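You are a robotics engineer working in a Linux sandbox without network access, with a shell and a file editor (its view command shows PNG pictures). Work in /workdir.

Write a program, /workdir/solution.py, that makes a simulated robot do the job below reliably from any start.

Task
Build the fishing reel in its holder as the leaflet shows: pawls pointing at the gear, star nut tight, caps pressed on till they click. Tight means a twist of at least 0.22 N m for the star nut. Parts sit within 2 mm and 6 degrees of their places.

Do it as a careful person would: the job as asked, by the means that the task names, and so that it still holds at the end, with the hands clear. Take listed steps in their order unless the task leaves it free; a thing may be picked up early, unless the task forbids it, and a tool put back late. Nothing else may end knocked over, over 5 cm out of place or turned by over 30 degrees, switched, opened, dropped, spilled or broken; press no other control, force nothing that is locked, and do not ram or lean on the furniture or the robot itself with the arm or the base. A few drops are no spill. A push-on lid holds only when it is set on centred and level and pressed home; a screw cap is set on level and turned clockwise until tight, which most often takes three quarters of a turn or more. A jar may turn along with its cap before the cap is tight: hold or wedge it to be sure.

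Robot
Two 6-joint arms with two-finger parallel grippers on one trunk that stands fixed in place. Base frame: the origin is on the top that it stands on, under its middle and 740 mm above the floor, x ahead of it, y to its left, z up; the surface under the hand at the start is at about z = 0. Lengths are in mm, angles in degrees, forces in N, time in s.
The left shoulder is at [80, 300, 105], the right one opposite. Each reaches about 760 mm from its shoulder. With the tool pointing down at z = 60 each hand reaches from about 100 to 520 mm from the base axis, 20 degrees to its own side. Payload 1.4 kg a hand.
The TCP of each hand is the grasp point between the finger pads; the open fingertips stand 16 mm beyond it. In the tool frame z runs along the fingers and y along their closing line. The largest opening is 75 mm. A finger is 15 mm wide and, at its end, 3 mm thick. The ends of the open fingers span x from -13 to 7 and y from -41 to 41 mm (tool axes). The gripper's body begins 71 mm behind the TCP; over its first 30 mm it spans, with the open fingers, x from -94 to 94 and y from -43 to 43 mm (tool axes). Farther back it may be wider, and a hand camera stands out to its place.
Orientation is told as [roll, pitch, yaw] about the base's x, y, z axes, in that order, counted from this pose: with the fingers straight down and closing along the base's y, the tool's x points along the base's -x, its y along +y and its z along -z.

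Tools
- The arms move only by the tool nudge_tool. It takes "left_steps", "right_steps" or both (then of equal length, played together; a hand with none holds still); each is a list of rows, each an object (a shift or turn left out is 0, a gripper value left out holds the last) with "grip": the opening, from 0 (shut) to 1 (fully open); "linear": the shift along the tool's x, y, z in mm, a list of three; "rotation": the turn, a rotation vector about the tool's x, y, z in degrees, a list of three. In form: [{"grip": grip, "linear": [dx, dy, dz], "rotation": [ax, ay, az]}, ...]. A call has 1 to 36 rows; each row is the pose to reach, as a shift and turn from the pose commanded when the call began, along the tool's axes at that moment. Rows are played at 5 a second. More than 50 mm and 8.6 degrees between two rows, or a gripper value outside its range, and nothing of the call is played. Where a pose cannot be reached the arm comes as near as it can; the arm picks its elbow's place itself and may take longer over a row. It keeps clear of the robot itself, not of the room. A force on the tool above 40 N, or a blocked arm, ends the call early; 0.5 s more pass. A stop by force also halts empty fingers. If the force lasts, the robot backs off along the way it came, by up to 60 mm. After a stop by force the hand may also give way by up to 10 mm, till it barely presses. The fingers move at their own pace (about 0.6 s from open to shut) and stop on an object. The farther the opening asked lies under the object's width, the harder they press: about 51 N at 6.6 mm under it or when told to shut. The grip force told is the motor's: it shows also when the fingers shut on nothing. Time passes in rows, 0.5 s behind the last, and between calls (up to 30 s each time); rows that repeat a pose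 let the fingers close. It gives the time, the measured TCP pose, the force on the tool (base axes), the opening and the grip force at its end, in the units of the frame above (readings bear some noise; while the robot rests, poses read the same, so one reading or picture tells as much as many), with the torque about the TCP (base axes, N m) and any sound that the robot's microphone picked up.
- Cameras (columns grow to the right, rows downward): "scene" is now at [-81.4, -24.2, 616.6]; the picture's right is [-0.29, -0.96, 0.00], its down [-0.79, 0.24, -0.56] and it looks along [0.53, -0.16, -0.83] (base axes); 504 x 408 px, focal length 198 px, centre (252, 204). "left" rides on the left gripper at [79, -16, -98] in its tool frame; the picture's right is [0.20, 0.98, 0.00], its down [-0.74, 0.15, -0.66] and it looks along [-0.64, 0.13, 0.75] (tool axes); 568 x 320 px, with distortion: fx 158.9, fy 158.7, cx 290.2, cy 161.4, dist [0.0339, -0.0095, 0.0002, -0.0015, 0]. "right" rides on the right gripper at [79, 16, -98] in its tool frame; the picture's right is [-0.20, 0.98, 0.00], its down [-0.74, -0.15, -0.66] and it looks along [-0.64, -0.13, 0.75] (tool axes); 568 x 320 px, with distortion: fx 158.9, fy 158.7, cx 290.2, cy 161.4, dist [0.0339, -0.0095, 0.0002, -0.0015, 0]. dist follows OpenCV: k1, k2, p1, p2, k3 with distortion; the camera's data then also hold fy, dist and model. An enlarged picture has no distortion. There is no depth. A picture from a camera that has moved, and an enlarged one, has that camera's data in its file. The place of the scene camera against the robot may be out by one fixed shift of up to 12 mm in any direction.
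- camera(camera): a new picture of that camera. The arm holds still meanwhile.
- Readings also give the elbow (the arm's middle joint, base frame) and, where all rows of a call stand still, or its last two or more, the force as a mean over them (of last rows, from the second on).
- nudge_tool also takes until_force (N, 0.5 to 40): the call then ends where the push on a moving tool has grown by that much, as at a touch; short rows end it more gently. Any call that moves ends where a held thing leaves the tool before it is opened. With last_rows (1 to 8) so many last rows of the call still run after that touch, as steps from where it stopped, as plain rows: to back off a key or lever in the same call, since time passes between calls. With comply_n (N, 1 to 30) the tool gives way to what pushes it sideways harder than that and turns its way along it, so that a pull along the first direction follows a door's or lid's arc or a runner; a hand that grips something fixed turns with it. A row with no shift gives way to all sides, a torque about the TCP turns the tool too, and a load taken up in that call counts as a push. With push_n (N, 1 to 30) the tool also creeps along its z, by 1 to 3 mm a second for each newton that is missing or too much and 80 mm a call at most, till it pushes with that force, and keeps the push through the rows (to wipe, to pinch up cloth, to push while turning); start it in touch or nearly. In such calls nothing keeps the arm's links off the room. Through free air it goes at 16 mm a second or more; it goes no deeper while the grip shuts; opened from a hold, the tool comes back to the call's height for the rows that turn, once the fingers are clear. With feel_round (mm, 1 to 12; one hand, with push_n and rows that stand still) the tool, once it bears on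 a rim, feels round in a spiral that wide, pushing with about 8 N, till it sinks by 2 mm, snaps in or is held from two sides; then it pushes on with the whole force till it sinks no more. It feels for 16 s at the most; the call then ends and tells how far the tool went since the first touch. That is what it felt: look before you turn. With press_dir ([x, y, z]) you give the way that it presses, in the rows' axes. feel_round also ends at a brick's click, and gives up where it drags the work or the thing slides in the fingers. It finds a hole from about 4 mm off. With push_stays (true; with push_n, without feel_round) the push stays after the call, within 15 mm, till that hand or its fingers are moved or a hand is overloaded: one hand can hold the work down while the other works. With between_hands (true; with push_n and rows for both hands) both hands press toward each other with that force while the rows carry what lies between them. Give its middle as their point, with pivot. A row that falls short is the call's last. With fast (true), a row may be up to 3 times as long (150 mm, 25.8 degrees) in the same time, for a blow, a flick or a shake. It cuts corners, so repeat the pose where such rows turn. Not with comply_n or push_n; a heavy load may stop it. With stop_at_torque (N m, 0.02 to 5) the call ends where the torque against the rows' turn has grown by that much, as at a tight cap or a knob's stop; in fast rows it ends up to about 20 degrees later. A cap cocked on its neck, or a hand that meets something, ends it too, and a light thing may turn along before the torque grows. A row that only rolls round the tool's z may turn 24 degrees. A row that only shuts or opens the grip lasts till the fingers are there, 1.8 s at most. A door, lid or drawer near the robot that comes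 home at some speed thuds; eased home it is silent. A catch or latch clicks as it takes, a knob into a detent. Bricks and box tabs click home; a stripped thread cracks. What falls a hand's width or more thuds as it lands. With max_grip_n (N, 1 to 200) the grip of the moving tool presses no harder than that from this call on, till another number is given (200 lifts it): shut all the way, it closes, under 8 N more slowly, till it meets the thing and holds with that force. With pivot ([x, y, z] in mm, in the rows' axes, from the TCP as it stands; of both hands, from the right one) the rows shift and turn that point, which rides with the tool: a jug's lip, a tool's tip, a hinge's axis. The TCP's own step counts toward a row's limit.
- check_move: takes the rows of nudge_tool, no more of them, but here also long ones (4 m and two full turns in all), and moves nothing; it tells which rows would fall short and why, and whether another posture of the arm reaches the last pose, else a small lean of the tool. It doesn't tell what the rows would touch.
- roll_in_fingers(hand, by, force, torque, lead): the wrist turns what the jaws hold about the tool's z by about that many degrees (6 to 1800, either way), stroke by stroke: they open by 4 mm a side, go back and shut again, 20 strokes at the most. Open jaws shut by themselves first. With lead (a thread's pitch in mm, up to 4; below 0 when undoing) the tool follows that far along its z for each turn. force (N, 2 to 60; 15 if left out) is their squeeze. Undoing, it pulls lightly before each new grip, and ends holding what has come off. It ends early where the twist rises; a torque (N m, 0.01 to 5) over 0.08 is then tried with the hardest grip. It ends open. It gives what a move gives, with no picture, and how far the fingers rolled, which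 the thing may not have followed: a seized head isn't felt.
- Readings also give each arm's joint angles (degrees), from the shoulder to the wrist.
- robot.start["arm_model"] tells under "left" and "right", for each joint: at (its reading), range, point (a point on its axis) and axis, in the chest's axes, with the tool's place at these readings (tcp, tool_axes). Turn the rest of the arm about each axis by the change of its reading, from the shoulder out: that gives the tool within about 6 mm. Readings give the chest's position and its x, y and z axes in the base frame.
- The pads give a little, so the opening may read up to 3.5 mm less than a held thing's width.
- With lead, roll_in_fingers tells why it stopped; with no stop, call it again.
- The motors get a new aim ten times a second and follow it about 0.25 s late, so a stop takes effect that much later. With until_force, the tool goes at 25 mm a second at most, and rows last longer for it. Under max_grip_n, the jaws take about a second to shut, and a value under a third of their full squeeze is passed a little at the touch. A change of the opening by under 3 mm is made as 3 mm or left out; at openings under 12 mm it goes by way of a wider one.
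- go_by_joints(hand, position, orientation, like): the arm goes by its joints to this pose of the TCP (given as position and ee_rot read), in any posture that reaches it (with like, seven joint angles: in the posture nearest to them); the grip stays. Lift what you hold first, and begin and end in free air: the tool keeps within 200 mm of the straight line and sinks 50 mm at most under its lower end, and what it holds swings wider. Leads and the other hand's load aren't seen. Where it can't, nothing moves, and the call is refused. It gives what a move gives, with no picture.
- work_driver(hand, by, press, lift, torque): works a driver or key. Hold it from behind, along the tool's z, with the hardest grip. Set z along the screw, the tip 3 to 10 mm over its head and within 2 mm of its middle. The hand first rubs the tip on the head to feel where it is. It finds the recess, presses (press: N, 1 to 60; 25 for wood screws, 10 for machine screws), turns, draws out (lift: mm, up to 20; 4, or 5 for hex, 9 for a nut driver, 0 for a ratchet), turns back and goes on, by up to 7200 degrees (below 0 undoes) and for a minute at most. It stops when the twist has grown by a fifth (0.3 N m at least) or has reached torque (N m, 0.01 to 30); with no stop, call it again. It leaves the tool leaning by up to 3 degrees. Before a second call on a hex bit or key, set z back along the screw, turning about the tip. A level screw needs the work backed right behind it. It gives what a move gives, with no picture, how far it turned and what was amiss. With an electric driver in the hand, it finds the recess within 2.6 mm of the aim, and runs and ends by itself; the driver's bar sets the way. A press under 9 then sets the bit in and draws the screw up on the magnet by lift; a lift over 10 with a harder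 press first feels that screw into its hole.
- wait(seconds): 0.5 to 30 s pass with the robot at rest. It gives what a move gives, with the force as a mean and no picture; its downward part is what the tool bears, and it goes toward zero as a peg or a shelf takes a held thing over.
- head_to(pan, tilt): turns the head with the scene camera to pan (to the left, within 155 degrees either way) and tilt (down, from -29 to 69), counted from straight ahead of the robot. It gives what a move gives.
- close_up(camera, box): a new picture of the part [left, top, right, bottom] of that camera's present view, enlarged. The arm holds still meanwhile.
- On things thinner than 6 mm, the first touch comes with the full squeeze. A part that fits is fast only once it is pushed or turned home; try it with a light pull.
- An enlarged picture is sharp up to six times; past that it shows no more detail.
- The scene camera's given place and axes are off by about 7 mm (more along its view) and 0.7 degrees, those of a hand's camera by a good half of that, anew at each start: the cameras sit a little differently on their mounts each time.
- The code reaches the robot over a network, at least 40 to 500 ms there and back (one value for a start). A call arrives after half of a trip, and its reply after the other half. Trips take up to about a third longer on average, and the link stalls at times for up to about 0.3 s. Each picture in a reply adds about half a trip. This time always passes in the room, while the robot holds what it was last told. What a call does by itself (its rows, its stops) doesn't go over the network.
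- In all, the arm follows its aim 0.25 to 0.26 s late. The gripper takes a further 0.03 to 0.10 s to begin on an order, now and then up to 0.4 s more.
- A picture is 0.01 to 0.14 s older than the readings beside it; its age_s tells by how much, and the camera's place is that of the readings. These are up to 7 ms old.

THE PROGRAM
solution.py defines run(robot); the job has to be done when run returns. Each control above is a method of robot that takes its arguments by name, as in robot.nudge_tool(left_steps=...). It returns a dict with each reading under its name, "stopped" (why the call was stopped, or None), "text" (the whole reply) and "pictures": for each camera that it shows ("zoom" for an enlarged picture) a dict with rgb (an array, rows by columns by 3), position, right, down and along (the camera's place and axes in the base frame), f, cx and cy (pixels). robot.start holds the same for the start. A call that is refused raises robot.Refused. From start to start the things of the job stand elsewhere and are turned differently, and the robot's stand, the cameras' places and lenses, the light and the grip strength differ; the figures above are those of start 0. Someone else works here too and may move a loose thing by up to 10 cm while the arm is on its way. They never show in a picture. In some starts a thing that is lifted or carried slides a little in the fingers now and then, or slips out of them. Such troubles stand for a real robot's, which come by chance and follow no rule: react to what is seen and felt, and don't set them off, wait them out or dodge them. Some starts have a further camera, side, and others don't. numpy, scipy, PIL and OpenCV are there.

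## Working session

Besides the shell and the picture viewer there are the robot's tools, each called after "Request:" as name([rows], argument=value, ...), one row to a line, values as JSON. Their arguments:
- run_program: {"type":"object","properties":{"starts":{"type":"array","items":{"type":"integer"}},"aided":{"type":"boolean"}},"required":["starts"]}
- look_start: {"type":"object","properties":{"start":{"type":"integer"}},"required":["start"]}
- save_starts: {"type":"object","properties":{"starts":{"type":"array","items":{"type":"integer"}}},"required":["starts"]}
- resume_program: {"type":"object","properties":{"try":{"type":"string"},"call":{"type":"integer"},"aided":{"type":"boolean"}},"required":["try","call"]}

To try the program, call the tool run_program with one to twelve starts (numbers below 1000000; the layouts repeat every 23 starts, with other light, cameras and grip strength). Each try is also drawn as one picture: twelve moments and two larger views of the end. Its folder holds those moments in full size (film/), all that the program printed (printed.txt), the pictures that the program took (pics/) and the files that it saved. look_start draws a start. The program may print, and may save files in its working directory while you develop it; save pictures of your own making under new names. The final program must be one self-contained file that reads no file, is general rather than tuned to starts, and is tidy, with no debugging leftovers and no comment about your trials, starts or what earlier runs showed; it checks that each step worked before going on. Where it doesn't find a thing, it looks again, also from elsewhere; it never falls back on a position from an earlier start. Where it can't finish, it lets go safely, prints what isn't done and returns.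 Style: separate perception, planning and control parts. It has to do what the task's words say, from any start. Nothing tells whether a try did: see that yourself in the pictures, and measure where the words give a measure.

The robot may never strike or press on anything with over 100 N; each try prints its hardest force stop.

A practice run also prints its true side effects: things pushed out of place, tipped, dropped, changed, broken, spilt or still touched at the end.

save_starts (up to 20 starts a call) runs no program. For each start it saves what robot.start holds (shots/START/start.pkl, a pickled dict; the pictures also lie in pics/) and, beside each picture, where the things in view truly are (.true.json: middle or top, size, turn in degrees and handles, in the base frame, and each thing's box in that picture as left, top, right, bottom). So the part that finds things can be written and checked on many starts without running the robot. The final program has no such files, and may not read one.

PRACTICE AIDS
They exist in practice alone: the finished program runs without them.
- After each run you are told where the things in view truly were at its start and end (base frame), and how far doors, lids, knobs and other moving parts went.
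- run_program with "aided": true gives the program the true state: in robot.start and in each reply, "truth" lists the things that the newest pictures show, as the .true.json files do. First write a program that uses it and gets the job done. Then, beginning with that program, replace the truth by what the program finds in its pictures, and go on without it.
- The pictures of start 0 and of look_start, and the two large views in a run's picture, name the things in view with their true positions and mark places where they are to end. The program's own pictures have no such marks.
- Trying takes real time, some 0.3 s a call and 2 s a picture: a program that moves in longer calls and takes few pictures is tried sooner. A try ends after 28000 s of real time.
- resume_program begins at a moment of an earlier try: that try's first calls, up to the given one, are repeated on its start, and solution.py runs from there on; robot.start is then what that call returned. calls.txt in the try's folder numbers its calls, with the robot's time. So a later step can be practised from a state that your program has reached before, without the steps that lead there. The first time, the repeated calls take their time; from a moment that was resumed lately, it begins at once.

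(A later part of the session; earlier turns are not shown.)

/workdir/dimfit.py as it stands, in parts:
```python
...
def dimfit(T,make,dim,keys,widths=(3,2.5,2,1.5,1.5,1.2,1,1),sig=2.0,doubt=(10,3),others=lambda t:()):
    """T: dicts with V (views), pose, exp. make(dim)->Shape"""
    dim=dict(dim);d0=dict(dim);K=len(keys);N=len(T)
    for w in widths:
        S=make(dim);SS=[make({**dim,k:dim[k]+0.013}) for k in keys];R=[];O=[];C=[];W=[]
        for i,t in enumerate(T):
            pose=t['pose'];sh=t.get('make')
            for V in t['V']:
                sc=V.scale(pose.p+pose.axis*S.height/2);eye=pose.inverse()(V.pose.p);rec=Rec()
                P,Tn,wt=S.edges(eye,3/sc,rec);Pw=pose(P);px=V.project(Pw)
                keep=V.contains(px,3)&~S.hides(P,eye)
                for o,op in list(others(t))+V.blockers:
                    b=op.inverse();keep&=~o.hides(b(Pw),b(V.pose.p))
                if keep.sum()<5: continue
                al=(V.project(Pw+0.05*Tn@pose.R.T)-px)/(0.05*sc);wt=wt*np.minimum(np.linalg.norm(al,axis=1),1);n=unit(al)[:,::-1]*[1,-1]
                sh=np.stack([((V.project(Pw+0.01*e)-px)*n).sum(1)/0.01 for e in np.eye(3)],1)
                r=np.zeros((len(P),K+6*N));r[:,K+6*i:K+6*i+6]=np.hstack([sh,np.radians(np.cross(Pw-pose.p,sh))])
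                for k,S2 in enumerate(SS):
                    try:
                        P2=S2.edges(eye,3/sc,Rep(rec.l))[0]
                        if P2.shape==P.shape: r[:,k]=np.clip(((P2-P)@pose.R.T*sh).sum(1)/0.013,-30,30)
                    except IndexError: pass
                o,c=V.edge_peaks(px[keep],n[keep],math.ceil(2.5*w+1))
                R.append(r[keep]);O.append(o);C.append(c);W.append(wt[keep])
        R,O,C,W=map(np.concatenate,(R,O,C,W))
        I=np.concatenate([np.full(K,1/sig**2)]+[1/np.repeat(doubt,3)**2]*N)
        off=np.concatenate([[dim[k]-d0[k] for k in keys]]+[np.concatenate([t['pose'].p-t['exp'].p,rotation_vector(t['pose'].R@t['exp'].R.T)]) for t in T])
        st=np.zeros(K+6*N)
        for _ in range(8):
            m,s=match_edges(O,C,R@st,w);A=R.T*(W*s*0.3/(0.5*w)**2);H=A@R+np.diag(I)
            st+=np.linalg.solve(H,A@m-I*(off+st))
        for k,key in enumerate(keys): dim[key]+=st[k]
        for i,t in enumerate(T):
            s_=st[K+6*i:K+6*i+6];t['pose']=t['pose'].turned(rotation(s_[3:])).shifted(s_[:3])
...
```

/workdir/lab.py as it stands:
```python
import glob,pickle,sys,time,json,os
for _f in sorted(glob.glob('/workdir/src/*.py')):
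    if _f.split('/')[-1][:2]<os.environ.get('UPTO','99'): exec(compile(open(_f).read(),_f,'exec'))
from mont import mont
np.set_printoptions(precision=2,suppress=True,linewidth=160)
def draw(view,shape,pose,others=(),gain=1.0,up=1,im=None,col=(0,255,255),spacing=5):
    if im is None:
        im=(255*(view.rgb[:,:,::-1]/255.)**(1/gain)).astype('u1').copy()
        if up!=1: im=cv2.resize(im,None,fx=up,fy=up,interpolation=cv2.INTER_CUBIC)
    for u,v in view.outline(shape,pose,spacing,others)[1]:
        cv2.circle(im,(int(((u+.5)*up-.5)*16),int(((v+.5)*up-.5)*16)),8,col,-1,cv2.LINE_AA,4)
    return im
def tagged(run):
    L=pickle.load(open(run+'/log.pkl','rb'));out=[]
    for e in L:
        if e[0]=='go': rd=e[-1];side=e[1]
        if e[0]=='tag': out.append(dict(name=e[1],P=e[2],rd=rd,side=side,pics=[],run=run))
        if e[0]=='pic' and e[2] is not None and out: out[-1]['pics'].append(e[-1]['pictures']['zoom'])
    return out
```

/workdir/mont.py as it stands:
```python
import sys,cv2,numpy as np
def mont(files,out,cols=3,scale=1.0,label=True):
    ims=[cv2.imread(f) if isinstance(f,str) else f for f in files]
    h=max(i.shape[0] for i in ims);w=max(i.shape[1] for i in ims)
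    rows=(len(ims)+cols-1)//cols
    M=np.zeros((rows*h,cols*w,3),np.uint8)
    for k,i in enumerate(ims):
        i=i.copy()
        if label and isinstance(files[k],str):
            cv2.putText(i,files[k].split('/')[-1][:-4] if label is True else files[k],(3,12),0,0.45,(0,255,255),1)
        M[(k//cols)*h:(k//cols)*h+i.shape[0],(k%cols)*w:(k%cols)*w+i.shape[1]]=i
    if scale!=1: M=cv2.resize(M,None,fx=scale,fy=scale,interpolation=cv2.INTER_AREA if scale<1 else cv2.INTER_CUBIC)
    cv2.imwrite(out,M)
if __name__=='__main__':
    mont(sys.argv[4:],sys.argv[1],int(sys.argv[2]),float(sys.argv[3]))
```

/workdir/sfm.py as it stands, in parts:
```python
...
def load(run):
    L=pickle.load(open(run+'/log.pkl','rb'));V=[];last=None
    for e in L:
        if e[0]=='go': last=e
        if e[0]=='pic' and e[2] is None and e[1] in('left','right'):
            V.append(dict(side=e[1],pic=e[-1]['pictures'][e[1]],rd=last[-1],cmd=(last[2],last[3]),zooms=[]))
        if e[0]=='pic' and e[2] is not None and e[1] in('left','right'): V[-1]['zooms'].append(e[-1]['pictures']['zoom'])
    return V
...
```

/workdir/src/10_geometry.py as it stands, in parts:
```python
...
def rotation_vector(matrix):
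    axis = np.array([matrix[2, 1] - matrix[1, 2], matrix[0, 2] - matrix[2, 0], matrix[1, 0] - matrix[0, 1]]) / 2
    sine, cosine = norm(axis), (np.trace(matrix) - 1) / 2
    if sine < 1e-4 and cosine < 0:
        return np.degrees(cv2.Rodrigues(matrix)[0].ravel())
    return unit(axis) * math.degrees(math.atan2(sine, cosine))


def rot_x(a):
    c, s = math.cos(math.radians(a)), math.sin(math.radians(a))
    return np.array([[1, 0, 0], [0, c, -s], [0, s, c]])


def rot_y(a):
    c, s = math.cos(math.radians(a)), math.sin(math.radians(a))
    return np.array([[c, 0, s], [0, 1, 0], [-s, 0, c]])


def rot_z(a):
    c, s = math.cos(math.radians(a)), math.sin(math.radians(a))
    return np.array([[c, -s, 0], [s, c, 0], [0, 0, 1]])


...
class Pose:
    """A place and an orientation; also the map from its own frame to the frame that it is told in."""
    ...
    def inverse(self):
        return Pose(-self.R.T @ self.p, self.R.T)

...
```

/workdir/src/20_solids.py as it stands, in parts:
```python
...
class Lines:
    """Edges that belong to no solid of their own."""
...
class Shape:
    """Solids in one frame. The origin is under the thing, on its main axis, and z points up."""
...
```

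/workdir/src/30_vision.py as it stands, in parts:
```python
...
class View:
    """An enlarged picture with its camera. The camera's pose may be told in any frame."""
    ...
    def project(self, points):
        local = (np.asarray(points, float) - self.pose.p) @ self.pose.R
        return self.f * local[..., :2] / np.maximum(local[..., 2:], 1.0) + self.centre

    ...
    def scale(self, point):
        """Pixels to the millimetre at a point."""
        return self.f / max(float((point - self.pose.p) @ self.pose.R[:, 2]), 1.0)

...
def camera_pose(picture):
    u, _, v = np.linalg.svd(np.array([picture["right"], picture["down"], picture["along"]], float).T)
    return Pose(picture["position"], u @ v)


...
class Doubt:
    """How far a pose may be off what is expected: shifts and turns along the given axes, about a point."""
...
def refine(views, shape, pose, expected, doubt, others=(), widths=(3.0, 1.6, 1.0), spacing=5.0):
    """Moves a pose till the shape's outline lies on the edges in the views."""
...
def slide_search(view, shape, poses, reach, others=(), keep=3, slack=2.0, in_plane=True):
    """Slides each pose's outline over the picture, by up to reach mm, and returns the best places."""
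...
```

View /workdir/v/a.png

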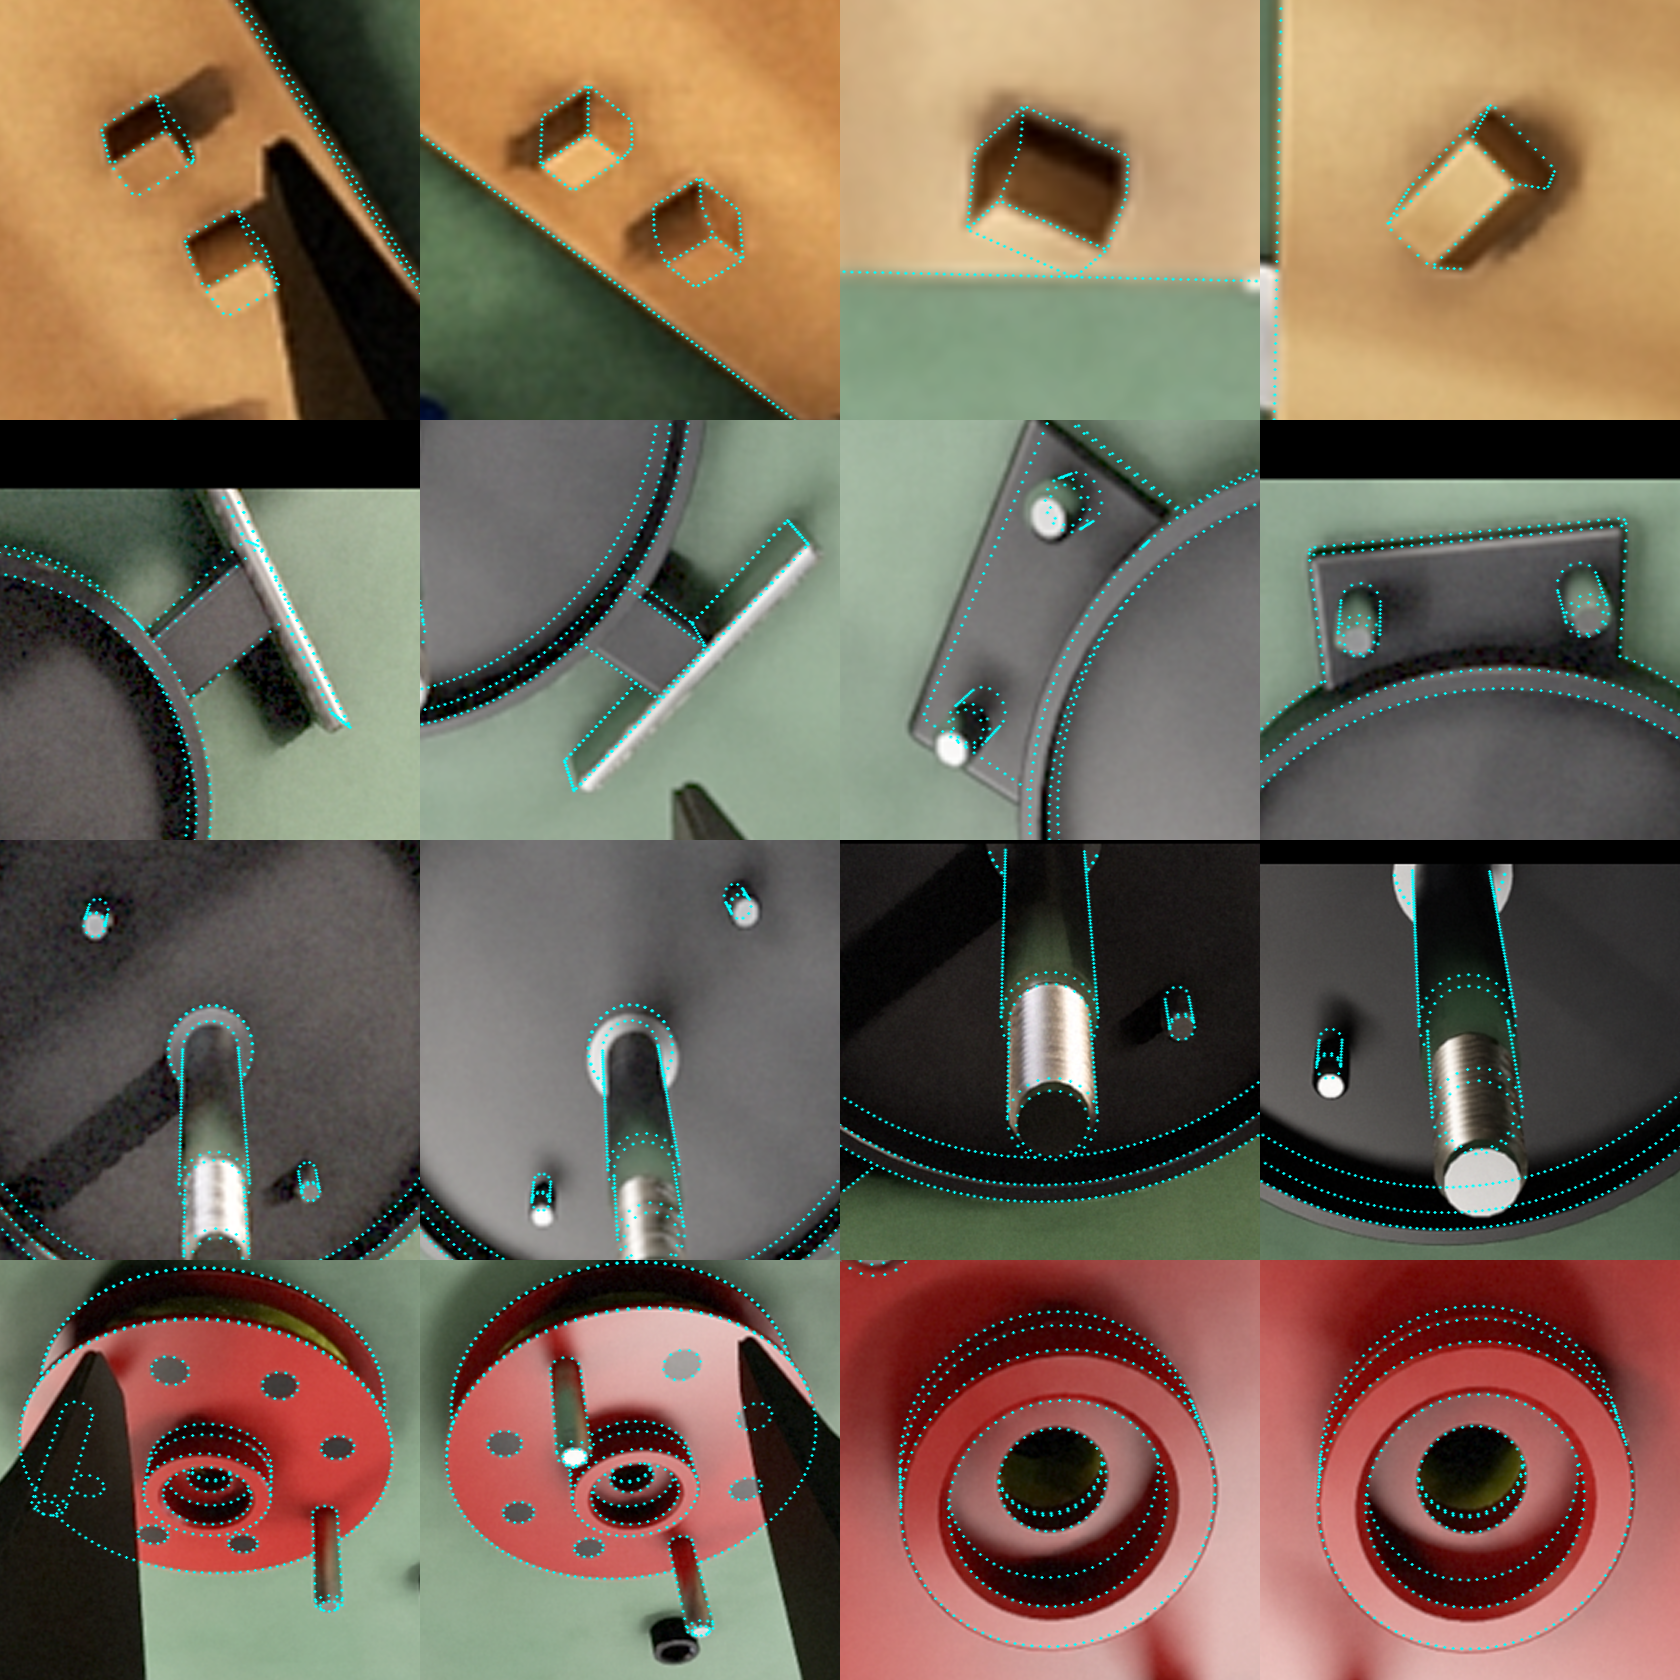

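```bash
cd /workdir && cat > t4.py <<'E'
from lab import *
ims=[]
for run in('runs/009_start0','runs/009_start20'):
    T=[t for t in tagged(run) if t['name']=='fingers']
    for t in T: print(t['P'],t['rd']['right_finger_gap'],t['pics'][0]['f'],t['pics'][0]['cx'],t['pics'][0]['cy'])
    ims+=[(255*(t['pics'][k]['rgb'][:,:,::-1]/255.)**(1/2)).astype('u1') for t,k in ((T[0],1),(T[2],0),(T[3],0))]
import glob
for f in sorted(glob.glob('runs/009_start20/pics/*right.png'))[1:5:3]+['shots/3/pics/000_left.png']:
    ims.append((255*(cv2.imread(f)/255.)**(1/2)).astype('u1'))
mont(ims,'v/a.png',3)
E
python3 t4.py; ls runs/009_start20/pics | head; ls shots/3/pics
```

```text
1 75.0 475.1 298.3 182.8
0.66 50.1 475.1 298.3 182.8
0.33 24.9 475.1 298.3 182.8
0 0.0 475.1 298.3 182.8
1 74.9 475.1 298.3 182.8
0.66 50.2 475.1 298.3 182.8
0.33 25.1 475.1 298.3 182.8
0 0.0 475.1 298.3 182.8
000_left.json
000_left.png
000_right.json
000_right.png
000_scene.json
000_scene.png
003_right.json
003_right.png
004_zoom.json
004_zoom.png
000_left.json
000_left.png
000_left.true.json
000_right.json
000_right.png
000_right.true.json
000_scene.json
000_scene.png
000_scene.true.json
000_side.json
000_side.png
000_side.true.json
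```

View /workdir/v/a.png

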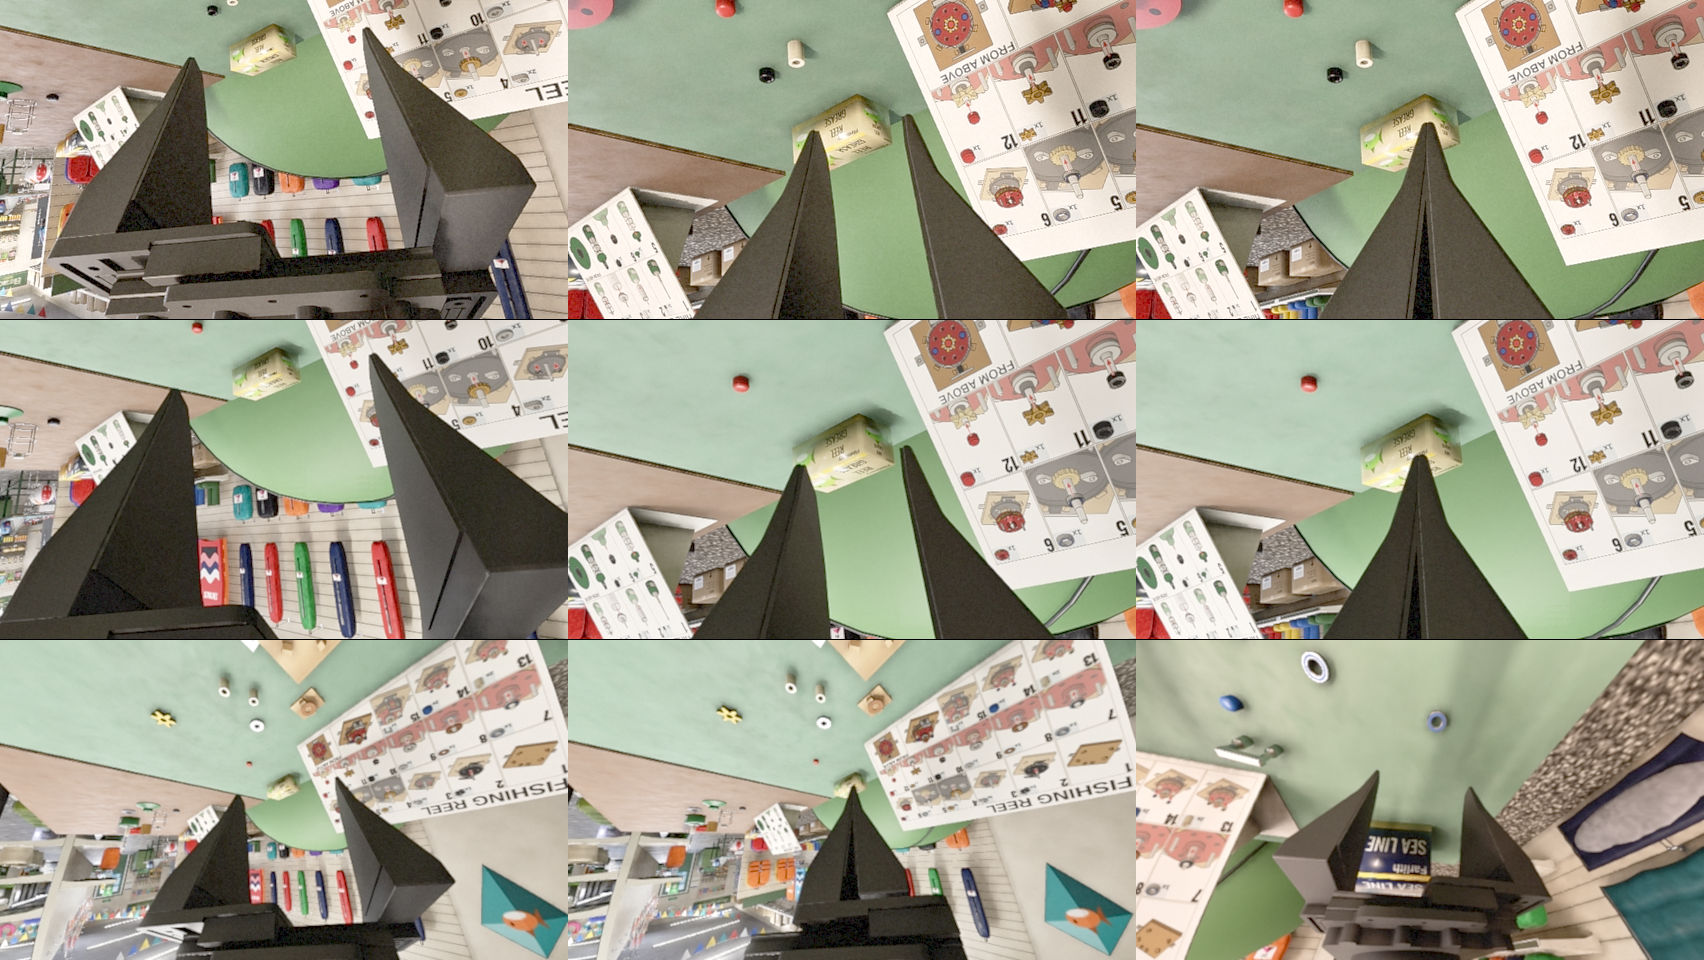

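```bash
cd /workdir && cat > t5.py <<'E'
from lab import *
def tool(r,s):
    e=r[s+'_ee_rot'];return Pose(r[s+'_position'],rot_z(e[2])@rot_y(e[1])@rot_x(e[0])@TOOL_DOWN)
for k in sorted(int(x) for x in os.listdir('shots'))[:26]:
    r=pickle.load(open(f'shots/{k}/start.pkl','rb'));o=[]
    for s in('left','right'):
        p=r['pictures'][s];c=tool(r,s).inverse()@camera_pose(p);o+=[c.p.round(0),c.axis,round(p['f'])]
    sc=r['pictures']['scene']
    print(k,*o,np.round(sc['position']),round(sc['f']),'H' if 'head pan, tilt' in r else '-', np.round(r['pictures']['side']['position']) if 'side' in r['pictures'] else '')
E
python3 t5.py
```

```text
0 [ 79. -17. -97.] [-0.64  0.13  0.75] 159 [ 79.  17. -97.] [-0.64 -0.13  0.75] 159 [-81. -24. 617.] 198 H 
1 [ 79. -17. -98.] [-0.64  0.13  0.75] 159 [ 79.  16. -97.] [-0.64 -0.13  0.75] 159 [-93. -36. 611.] 248 H 
2 [ 79. -17. -98.] [-0.64  0.13  0.76] 159 [ 80.  17. -97.] [-0.64 -0.13  0.76] 159 [-94.  12. 603.] 190 H [1442.   62. 1457.]
3 [ 78. -17. -97.] [-0.64  0.14  0.75] 159 [ 79.  17. -97.] [-0.64 -0.13  0.75] 159 [-173.  610. 1358.] 213 - [-275. 1339. 1483.]
4 [ 79. -17. -98.] [-0.64  0.13  0.75] 159 [ 79.  17. -97.] [-0.64 -0.13  0.76] 159 [ 523. 1071. 1501.] 238 - [2582. -750. 1569.]
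5 [ 78. -17. -98.] [-0.64  0.13  0.76] 159 [ 79.  17. -97.] [-0.64 -0.13  0.75] 159 [-98. -34. 606.] 229 H 
6 [ 79. -17. -97.] [-0.64  0.13  0.75] 159 [ 79.  17. -97.] [-0.64 -0.13  0.75] 159 [-85.  16. 611.] 213 H 
7 [ 79. -17. -97.] [-0.64  0.13  0.75] 159 [ 79.  17. -97.] [-0.64 -0.13  0.75] 159 [-75.   1. 620.] 224 H 
8 [ 79. -17. -98.] [-0.64  0.13  0.75] 159 [ 79.  16. -97.] [-0.64 -0.13  0.75] 159 [-89. -28. 611.] 228 H 
9 [ 78. -17. -98.] [-0.64  0.14  0.75] 159 [ 79.  17. -97.] [-0.64 -0.13  0.75] 159 [-81.  30. 619.] 196 H 
10 [ 79. -17. -97.] [-0.64  0.13  0.75] 159 [ 79.  17. -97.] [-0.64 -0.13  0.76] 159 [-91.  39. 614.] 232 H 
11 [ 79. -17. -98.] [-0.64  0.13  0.75] 159 [ 79.  17. -97.] [-0.64 -0.13  0.75] 159 [-89.  12. 607.] 196 H 
12 [ 78. -17. -98.] [-0.64  0.13  0.75] 159 [ 79.  17. -97.] [-0.64 -0.13  0.75] 159 [-80.   4. 615.] 212 H 
13 [ 79. -17. -97.] [-0.65  0.13  0.75] 159 [ 79.  16. -97.] [-0.64 -0.13  0.75] 159 [-82.  13. 613.] 242 H 
14 [ 79. -17. -98.] [-0.64  0.13  0.75] 159 [ 79.  17. -97.] [-0.64 -0.13  0.75] 159 [-95. -32. 608.] 211 H [ 155.  498. 1561.]
15 [ 78. -17. -98.] [-0.64  0.13  0.75] 159 [ 79.  17. -97.] [-0.64 -0.13  0.75] 159 [-546. -130. 1425.] 224 - [-1672. -2546.  1430.]
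16 [ 79. -17. -98.] [-0.64  0.13  0.75] 159 [ 79.  16. -97.] [-0.64 -0.13  0.75] 159 [-76.  16. 620.] 214 H [1756.  527. 1246.]
17 [ 79. -17. -97.] [-0.64  0.13  0.75] 159 [ 79.  16. -97.] [-0.64 -0.13  0.75] 159 [-86. -31. 614.] 194 H 
18 [ 79. -17. -98.] [-0.64  0.13  0.75] 159 [ 79.  17. -97.] [-0.64 -0.13  0.75] 159 [-73. -21. 626.] 195 H [-154.  764. 1426.]
19 [ 78. -17. -98.] [-0.64  0.13  0.76] 159 [ 79.  17. -97.] [-0.64 -0.13  0.75] 159 [-90.  33. 612.] 216 H 
20 [ 78. -17. -98.] [-0.64  0.13  0.76] 159 [ 79.  17. -97.] [-0.64 -0.13  0.75] 159 [-85.  -7. 609.] 206 H 
21 [ 78. -17. -98.] [-0.64  0.13  0.75] 159 [ 79.  17. -97.] [-0.64 -0.13  0.75] 159 [-91. -23. 608.] 245 H 
22 [ 78. -17. -98.] [-0.64  0.13  0.75] 159 [ 79.  17. -97.] [-0.64 -0.13  0.75] 159 [-83.  17. 613.] 235 H 
```

```bash
cd /workdir && cat > t4.py <<'E'
from lab import *
T=[t for t in tagged('runs/009_start0') if t['name']=='fingers']
g=lambda p,G=2.2:(255*(p['rgb'][:,:,::-1]/255.)**(1/G)).astype('u1')
a=cv2.resize(g(T[0]['pics'][1]),None,fx=3,fy=3,interpolation=cv2.INTER_CUBIC)
T=[t for t in tagged('runs/009_start20') if t['name']=='fingers']
b=np.hstack([cv2.resize(g(T[k]['pics'][0])[100:320,x:x+142],None,fx=4,fy=4,interpolation=cv2.INTER_CUBIC) for k,x in((1,110),(1,360),(3,210))])
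cv2.imwrite('v/a.png',np.vstack([a,b]))
for run in('runs/009_start0','runs/009_start20'):
  for t in [t for t in tagged(run) if t['name']=='fingers'][:1]:
    for p in t['pics']: print(p['f'],p['cx'],p['cy'])
E
python3 t4.py
```

```text
475.1 298.3 182.8
320.5 279.4 83.3
475.1 298.3 182.8
320.5 279.4 83.3
```

View /workdir/v/a.png

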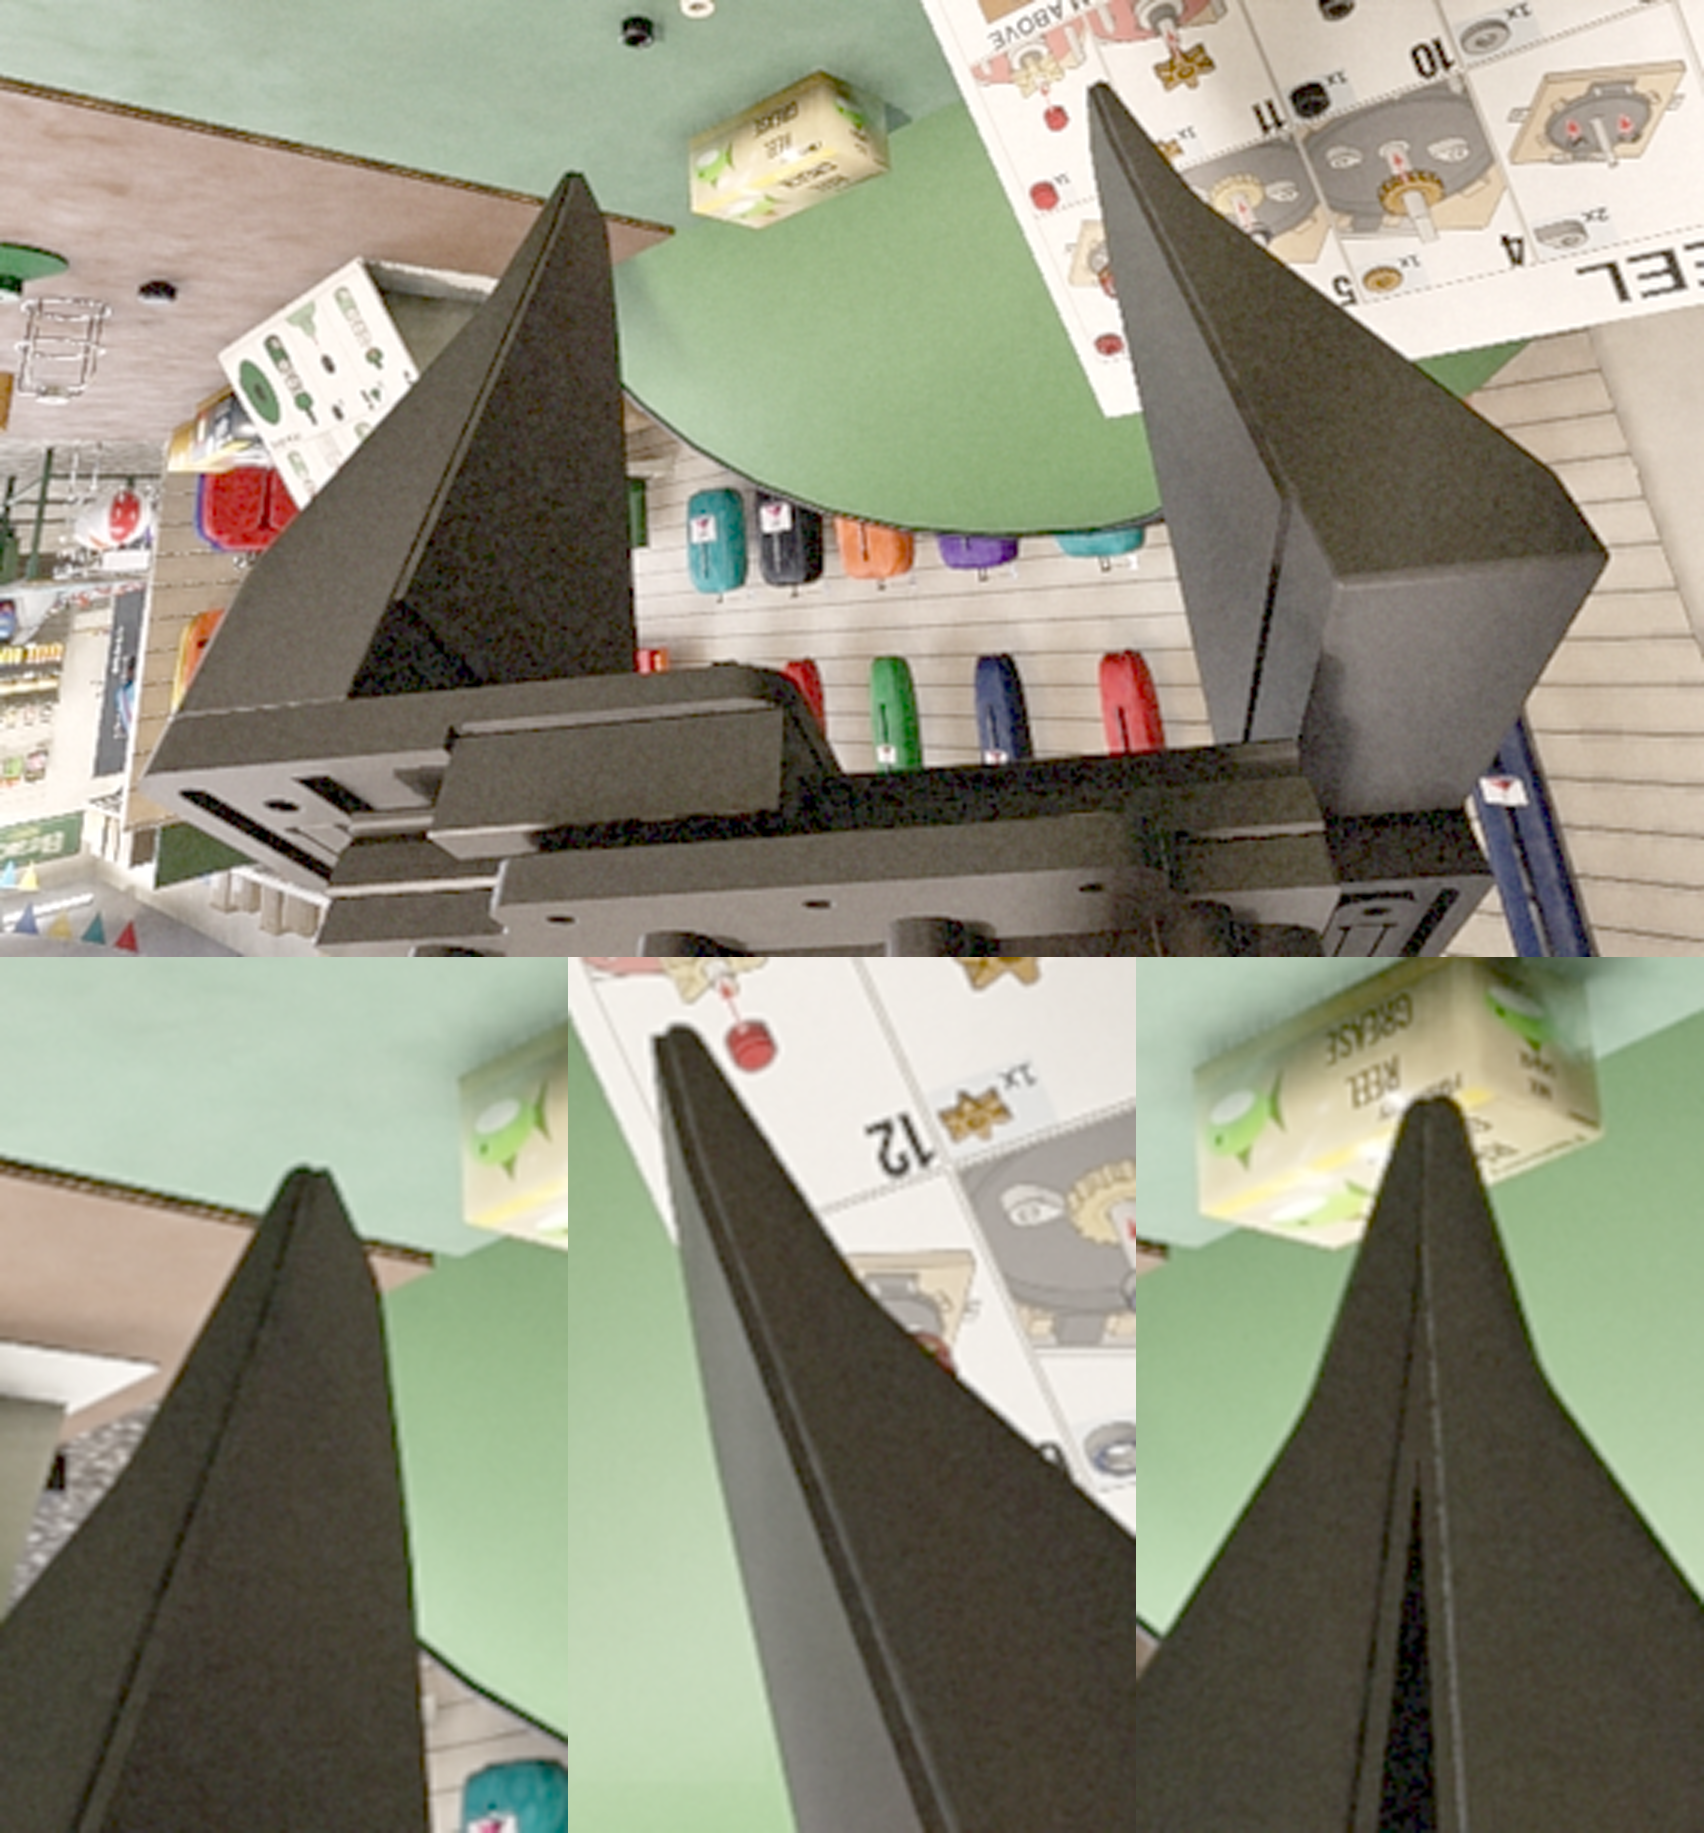

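```bash
cd /workdir && cat > t6.py <<'E'
from lab import *
from scipy.optimize import least_squares
def tool(r,s):
    e=r[s+'_ee_rot'];return Pose(r[s+'_position'],rot_z(e[2])@rot_y(e[1])@rot_x(e[0])@TOOL_DOWN)
T=[t for t in tagged('runs/009_start0') if t['name']=='fingers']
t=T[0];p=t['pics'][1];V=View(p,tool(t['rd'],'right').inverse()@camera_pose(p));print(V.pose.p,V.pose.R)
L=np.array([(574,175),(515,280),(250,572),(607,225),(392,598),(1,1)])[:5];R=np.array([(1098,86),(1195,197),(1550,468),(1102,160),(1285,497)])
for l,r in zip((L+.5)/3-.5,(R+.5)/3-.5):
    s=least_squares(lambda x:np.concatenate([V.project([x[0],x[3]-x[1],x[2]])-l,V.project([x[0],x[3]+x[1],x[2]])-r,[x[3]*.01]]),[0,40,0,0]);print(s.x,s.cost)
E
python3 t6.py
```

```text
[ 78.95  16.64 -97.08] [[-0.2  -0.74 -0.64]
 [ 0.98 -0.15 -0.13]
 [ 0.   -0.66  0.75]]
[ 6.94 36.47 12.36  0.  ] 0.06205132315697021
[-1.08 45.07 -1.44  0.1 ] 15.234691216989225
[ -2.32  64.57 -43.6    0.09] 60.50113396359867
[-6.81 37.22 15.99 -0.01] 6.857680526826943
[ 10.1   37.62 -53.49   0.  ] 0.0019199258792904437
```

```bash
cd /workdir && cat >> lab.py <<'E'
def toolpose(r,s):
    e=r[s+'_ee_rot'];return Pose(r[s+'_position'],rot_z(e[2])@rot_y(e[1])@rot_x(e[0])@TOOL_DOWN)
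def undist(p,z=2):
    K=np.array([[p['f'],0,p['cx']-.5],[0,p['fy'],p['cy']-.5],[0,0,1]]);K2=np.array([[p['f']*z,0,283.5],[0,p['f']*z,119.5],[0,0,1]])
    m=cv2.initUndistortRectifyMap(K,np.array(p['dist'],float),None,K2,(568,320),cv2.CV_32FC1)
    return dict(p,rgb=cv2.remap(p['rgb'],*m,cv2.INTER_CUBIC),f=p['f']*z,cx=284,cy=120)
E
python3 - <<'E'
s=open('/workdir/dimfit.py').read()
s=s.replace("S=make(dim);SS=[make({**dim,k:dim[k]+0.013}) for k in keys];R=[]","cache={};R=[]")
s=s.replace("                sc=V.scale(pose.p+","                a=getattr(V,'arg',())\n                if a not in cache: cache[a]=make(dim,*a),[make({**dim,k:dim[k]+0.013},*a) for k in keys]\n                S,SS=cache[a]\n                sc=V.scale(pose.p+")
s=s.replace("1/np.repeat(doubt,3)**2]","1/(np.repeat(doubt,3) if len(doubt)==2 else np.array(doubt))**2]")
open('/workdir/dimfit.py','w').write(s)
E
cat > t7.py <<'E'
from dimfit import *
D=dict(xa=7,za=16,ta=2.5,xk=-1,tk=7.5,zk=0,xs=-2,ts=27,zs=-42,xf=-7,zf=16,xg=-40,zg=-45)
def make(d,gap):
    L=[]
    for s in(-1,1):
        P=lambda x,t,z:(x,s*(gap/2+t),z)
        L+=[Lines([P(d['xa'],0,d['za']),P(d['xa'],d['ta'],d['za']),P(d['xk'],d['tk'],d['zk']),P(d['xs'],d['ts'],d['zs'])]),Lines([P(d['xa'],0,d['za']),P(d['xf'],0,d['zf']),P(d['xg'],0,d['zg'])])]
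    return Shape(L)
T=[]
for run in('runs/009_start0','runs/009_start20'):
    V=[]
    for t in [t for t in tagged(run) if t['name']=='fingers'][:2]:
        for p in t['pics']:
            v=View(p,toolpose(t['rd'],'right').inverse()@camera_pose(p));v.arg=(t['rd']['right_finger_gap'],);V.append(v)
    T.append(dict(V=V,exp=Pose()))
def fit(V,D):
    S=make(D,V[0].arg[0]);ax=V[0].pose.axis
    c=[q for k in range(-20,21,4) for q in slide_search(V[0],S,[Pose(ax*k)],10,keep=1,in_plane=False)]
    return max((refine(V[:1],S,p,Pose(),Doubt(8,.4),widths=(4,3,2,1.5)) for p in c),key=lambda f:f.score)
for t in T:
    f=fit(t['V'][1:],D);t['pose']=f.pose;print(f.pose.p,f.score)
keys='xa za ta xk tk zk xs ts zs xf zf xg'.split()
D=dimfit(T,make,D,keys,widths=(10,8,6,5,4,3,2,1.5,1.5,1,1),doubt=(8,.4),sig=6)
for t in T: print(t['pose'].p,rotation_vector(t['pose'].R))
mont([draw(v,make(D,*v.arg),t['pose'],gain=2) for t in T for v in t['V'][:3]],'v/a.png',3)
pickle.dump(D,open('v/fd.pkl','wb'))
E
python3 t7.py
```

```text
[ 1.01 -2.26 -1.17] 0.5672781762650625
[  6.58  -1.76 -13.08] 0.5483874824438838
score 0.753 xa=5.07(2.45) za=16.48(2.78) ta=2.46(0.07) xk=5.88(2.45) tk=7.04(0.08) zk=-11.73(2.78) xs=6.33(2.46) ts=20.39(2.46) zs=-44.56(5.57) xf=-7.53(2.46) zf=16.56(2.78) xg=-51.10(2.95)
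[-2.23 -1.25  3.47] [-0.09  0.14 -0.18]
[  5.17  -1.72 -13.07] [ 0.39 -0.1  -0.83]
```

View /workdir/v/a.png

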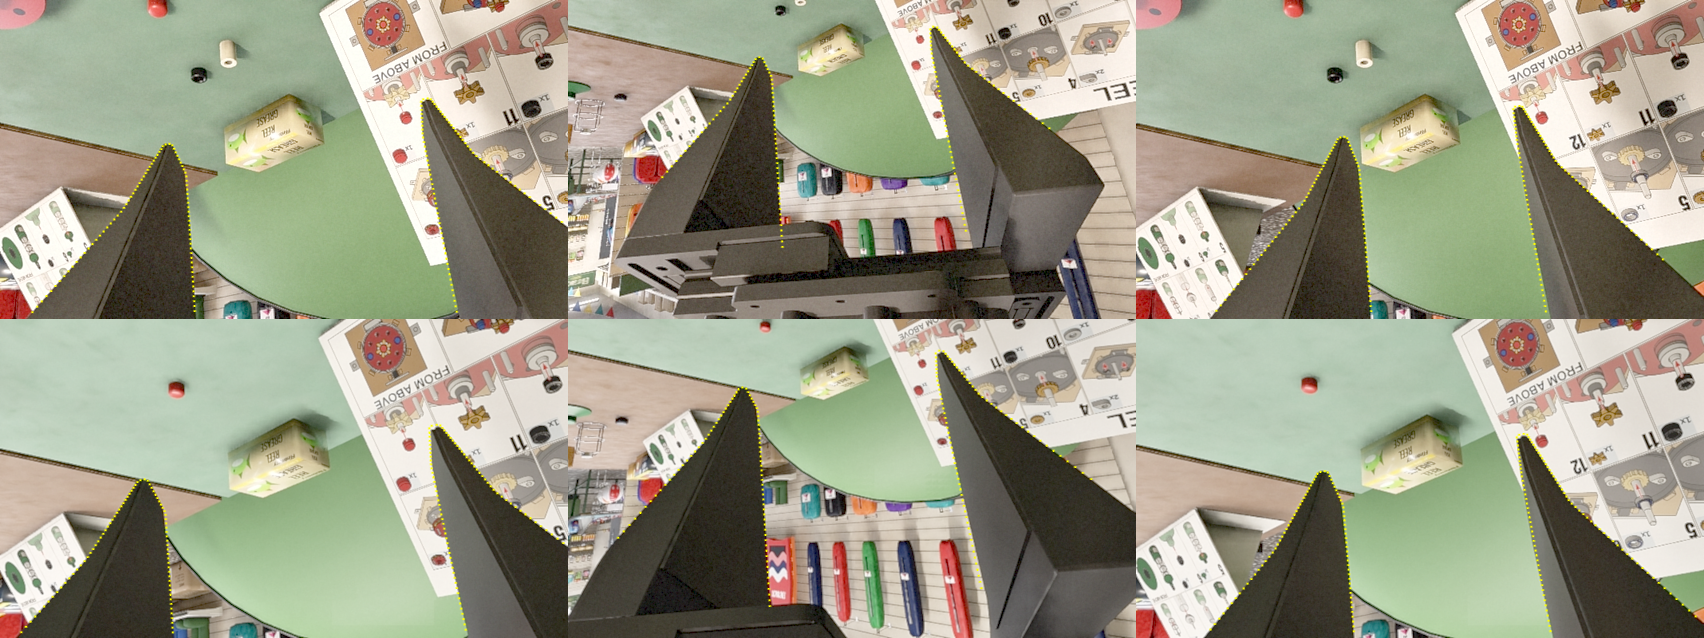

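```bash
cd /workdir && cat > t8.py <<'E'
exec(open('t7.py').read().split('T=[]')[0])
D=pickle.load(open('v/fd.pkl','rb'))
def fit(V,D):
    S=make(D,V[0].arg[0]);ax=V[0].pose.axis
    c=[q for k in range(-20,21,5) for q in slide_search(V[0],S,[Pose(ax*k)],12,keep=1,in_plane=False)]
    return max((refine(V[:1],S,p,Pose(),Doubt(8,.4),widths=(4,3,2,1.5)) for p in c),key=lambda f:f.score)
O={'left':[],'right':[]}
for k in sorted(int(x) for x in os.listdir('shots')):
    r=pickle.load(open(f'shots/{k}/start.pkl','rb'))
    for s in O:
        p=undist(r['pictures'][s]);v=View(p,toolpose(r,s).inverse()@camera_pose(p));v.arg=(r[s+'_finger_gap'],)
        f=fit([v],D);O[s].append([*f.pose.p,f.score,*(f.pose.p@v.pose.R)])
for s in O:
    a=np.array(O[s]);g=a[a[:,3]>.5];print(s,len(a),len(g),g.mean(0),g.std(0),abs(g).max(0));print(np.sort(a[:,3]))
E
time python3 t8.py
```

```text
left 23 23 [ 0.71 -1.41 -3.36  0.73 -1.24  1.47 -3.18] [2.77 2.89 3.37 0.06 2.76 1.92 4.01] [5.09 7.67 7.82 0.85 6.96 4.91 8.8 ]
[0.58 0.63 0.64 0.69 0.69 0.7  0.7  0.7  0.71 0.71 0.71 0.72 0.73 0.73 0.74 0.76 0.78 0.79 0.79 0.79 0.81 0.82 0.85]
right 23 23 [ 0.88  0.1  -1.33  0.77 -0.09  0.2  -1.58] [3.14 1.96 4.83 0.06 1.95 2.9  4.99] [ 7.58  4.04 14.34  0.86  3.92  6.02 13.77]
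[0.61 0.68 0.69 0.71 0.72 0.72 0.74 0.74 0.74 0.76 0.78 0.78 0.79 0.79 0.79 0.8  0.81 0.82 0.83 0.83 0.84 0.84 0.86]
real	0m13.361s
user	0m11.484s
sys	0m0.439s
```

```bash
cd /workdir && cat survey.py && python3 -c "
import json
t=json.load(open('shots/0/pics/000_scene.true.json'))
t=t if isinstance(t,list) else t
print(str(t)[:1500])"
```

```text
import json,glob,pickle,numpy as np
for s in range(23):
    d=pickle.load(open(f'shots/{s}/start.pkl','rb'))
    things={}
    for f in glob.glob(f'shots/{s}/pics/*.true.json'):
        for t in json.load(open(f))['things']:
            things[(t['name'],tuple(t['centre']))]=t
    print('==',s,d.get('head pan, tilt'),d['pictures']['scene']['position'],d['pictures']['scene']['f'],d['pictures']['scene']['rgb'].shape,d['pictures']['left']['f'],d['pictures']['left']['rgb'].shape, len(things))
    print('; '.join(f"{k[0]} {int(k[1][0])},{int(k[1][1])},{int(k[1][2])} y{int(t['yaw'])}" for k,t in sorted(things.items())))
{'time_s': 0.0, 'things': [{'name': 'reel back plate', 'centre': [184.0, -76.0, 49.0], 'size': [120.0, 162.0, 98.0], 'yaw': 140.0, 'tilt': 0, 'foot_top_z': [0.0, 98.0], 'box': [219, 221, 270, 257]}, {'name': 'check pawl', 'centre': [107.0, 82.0, 5.0], 'size': [22.0, 15.0, 9.0], 'yaw': -32.0, 'tilt': 0, 'foot_top_z': [0.0, 9.0], 'box': [197, 271, 202, 279]}, {'name': 'ratchet gear', 'centre': [70.0, 152.0, 5.0], 'size': [37.0, 37.0, 9.0], 'yaw': 41.0, 'tilt': 0, 'foot_top_z': [0.0, 9.0], 'box': [171, 287, 185, 302]}, {'name': 'ball bearing', 'centre': [520.0, -95.0, 4.0], 'size': [24.0, 24.0, 8.0], 'yaw': 180.0, 'tilt': 0, 'foot_top_z': [0.0, 8.0]}, {'name': 'line spool', 'centre': [628.0, -484.0, 29.0], 'size': [108.0, 108.0, 57.0], 'yaw': 125.0, 'tilt': 0, 'foot_top_z': [0.0, 57.0], 'box': [296, 123, 312, 144]}, {'name':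 'ball bearing', 'centre': [349.0, -14.0, 4.0], 'size': [24.0, 24.0, 8.0], 'yaw': -120.0, 'tilt': 0, 'foot_top_z': [0.0, 8.0]}, {'name': 'cork washer', 'centre': [633.0, -281.0, 17.0], 'size': [34.0, 34.0, 3.0], 'yaw': -59.0, 'tilt': 0, 'foot_top_z': [15.0, 18.0]}, {'name': 'pressure plate', 'centre': [353.0, -442.0, 4.0], 'size': [34.0, 34.0, 8.0], 'yaw': 97.0, 'tilt': 0, 'foot_top_z': [0.0, 8.0], 'box': [314, 176, 321, 183]}, {'name': 'spacer sleeve', 'centre': [815.0, -326.0, 6.0], 'size': [20.0, 20.0, 12.0], 'yaw': -22.0, 'tilt': 0, 'foot_top_z': [0.0, 12.0]}, {'name': 'reel handle', 'centre': [764.0, -285.0, 13.0], 'size': [18.0, 18.0, 25.0], 'yaw': 85.0
```

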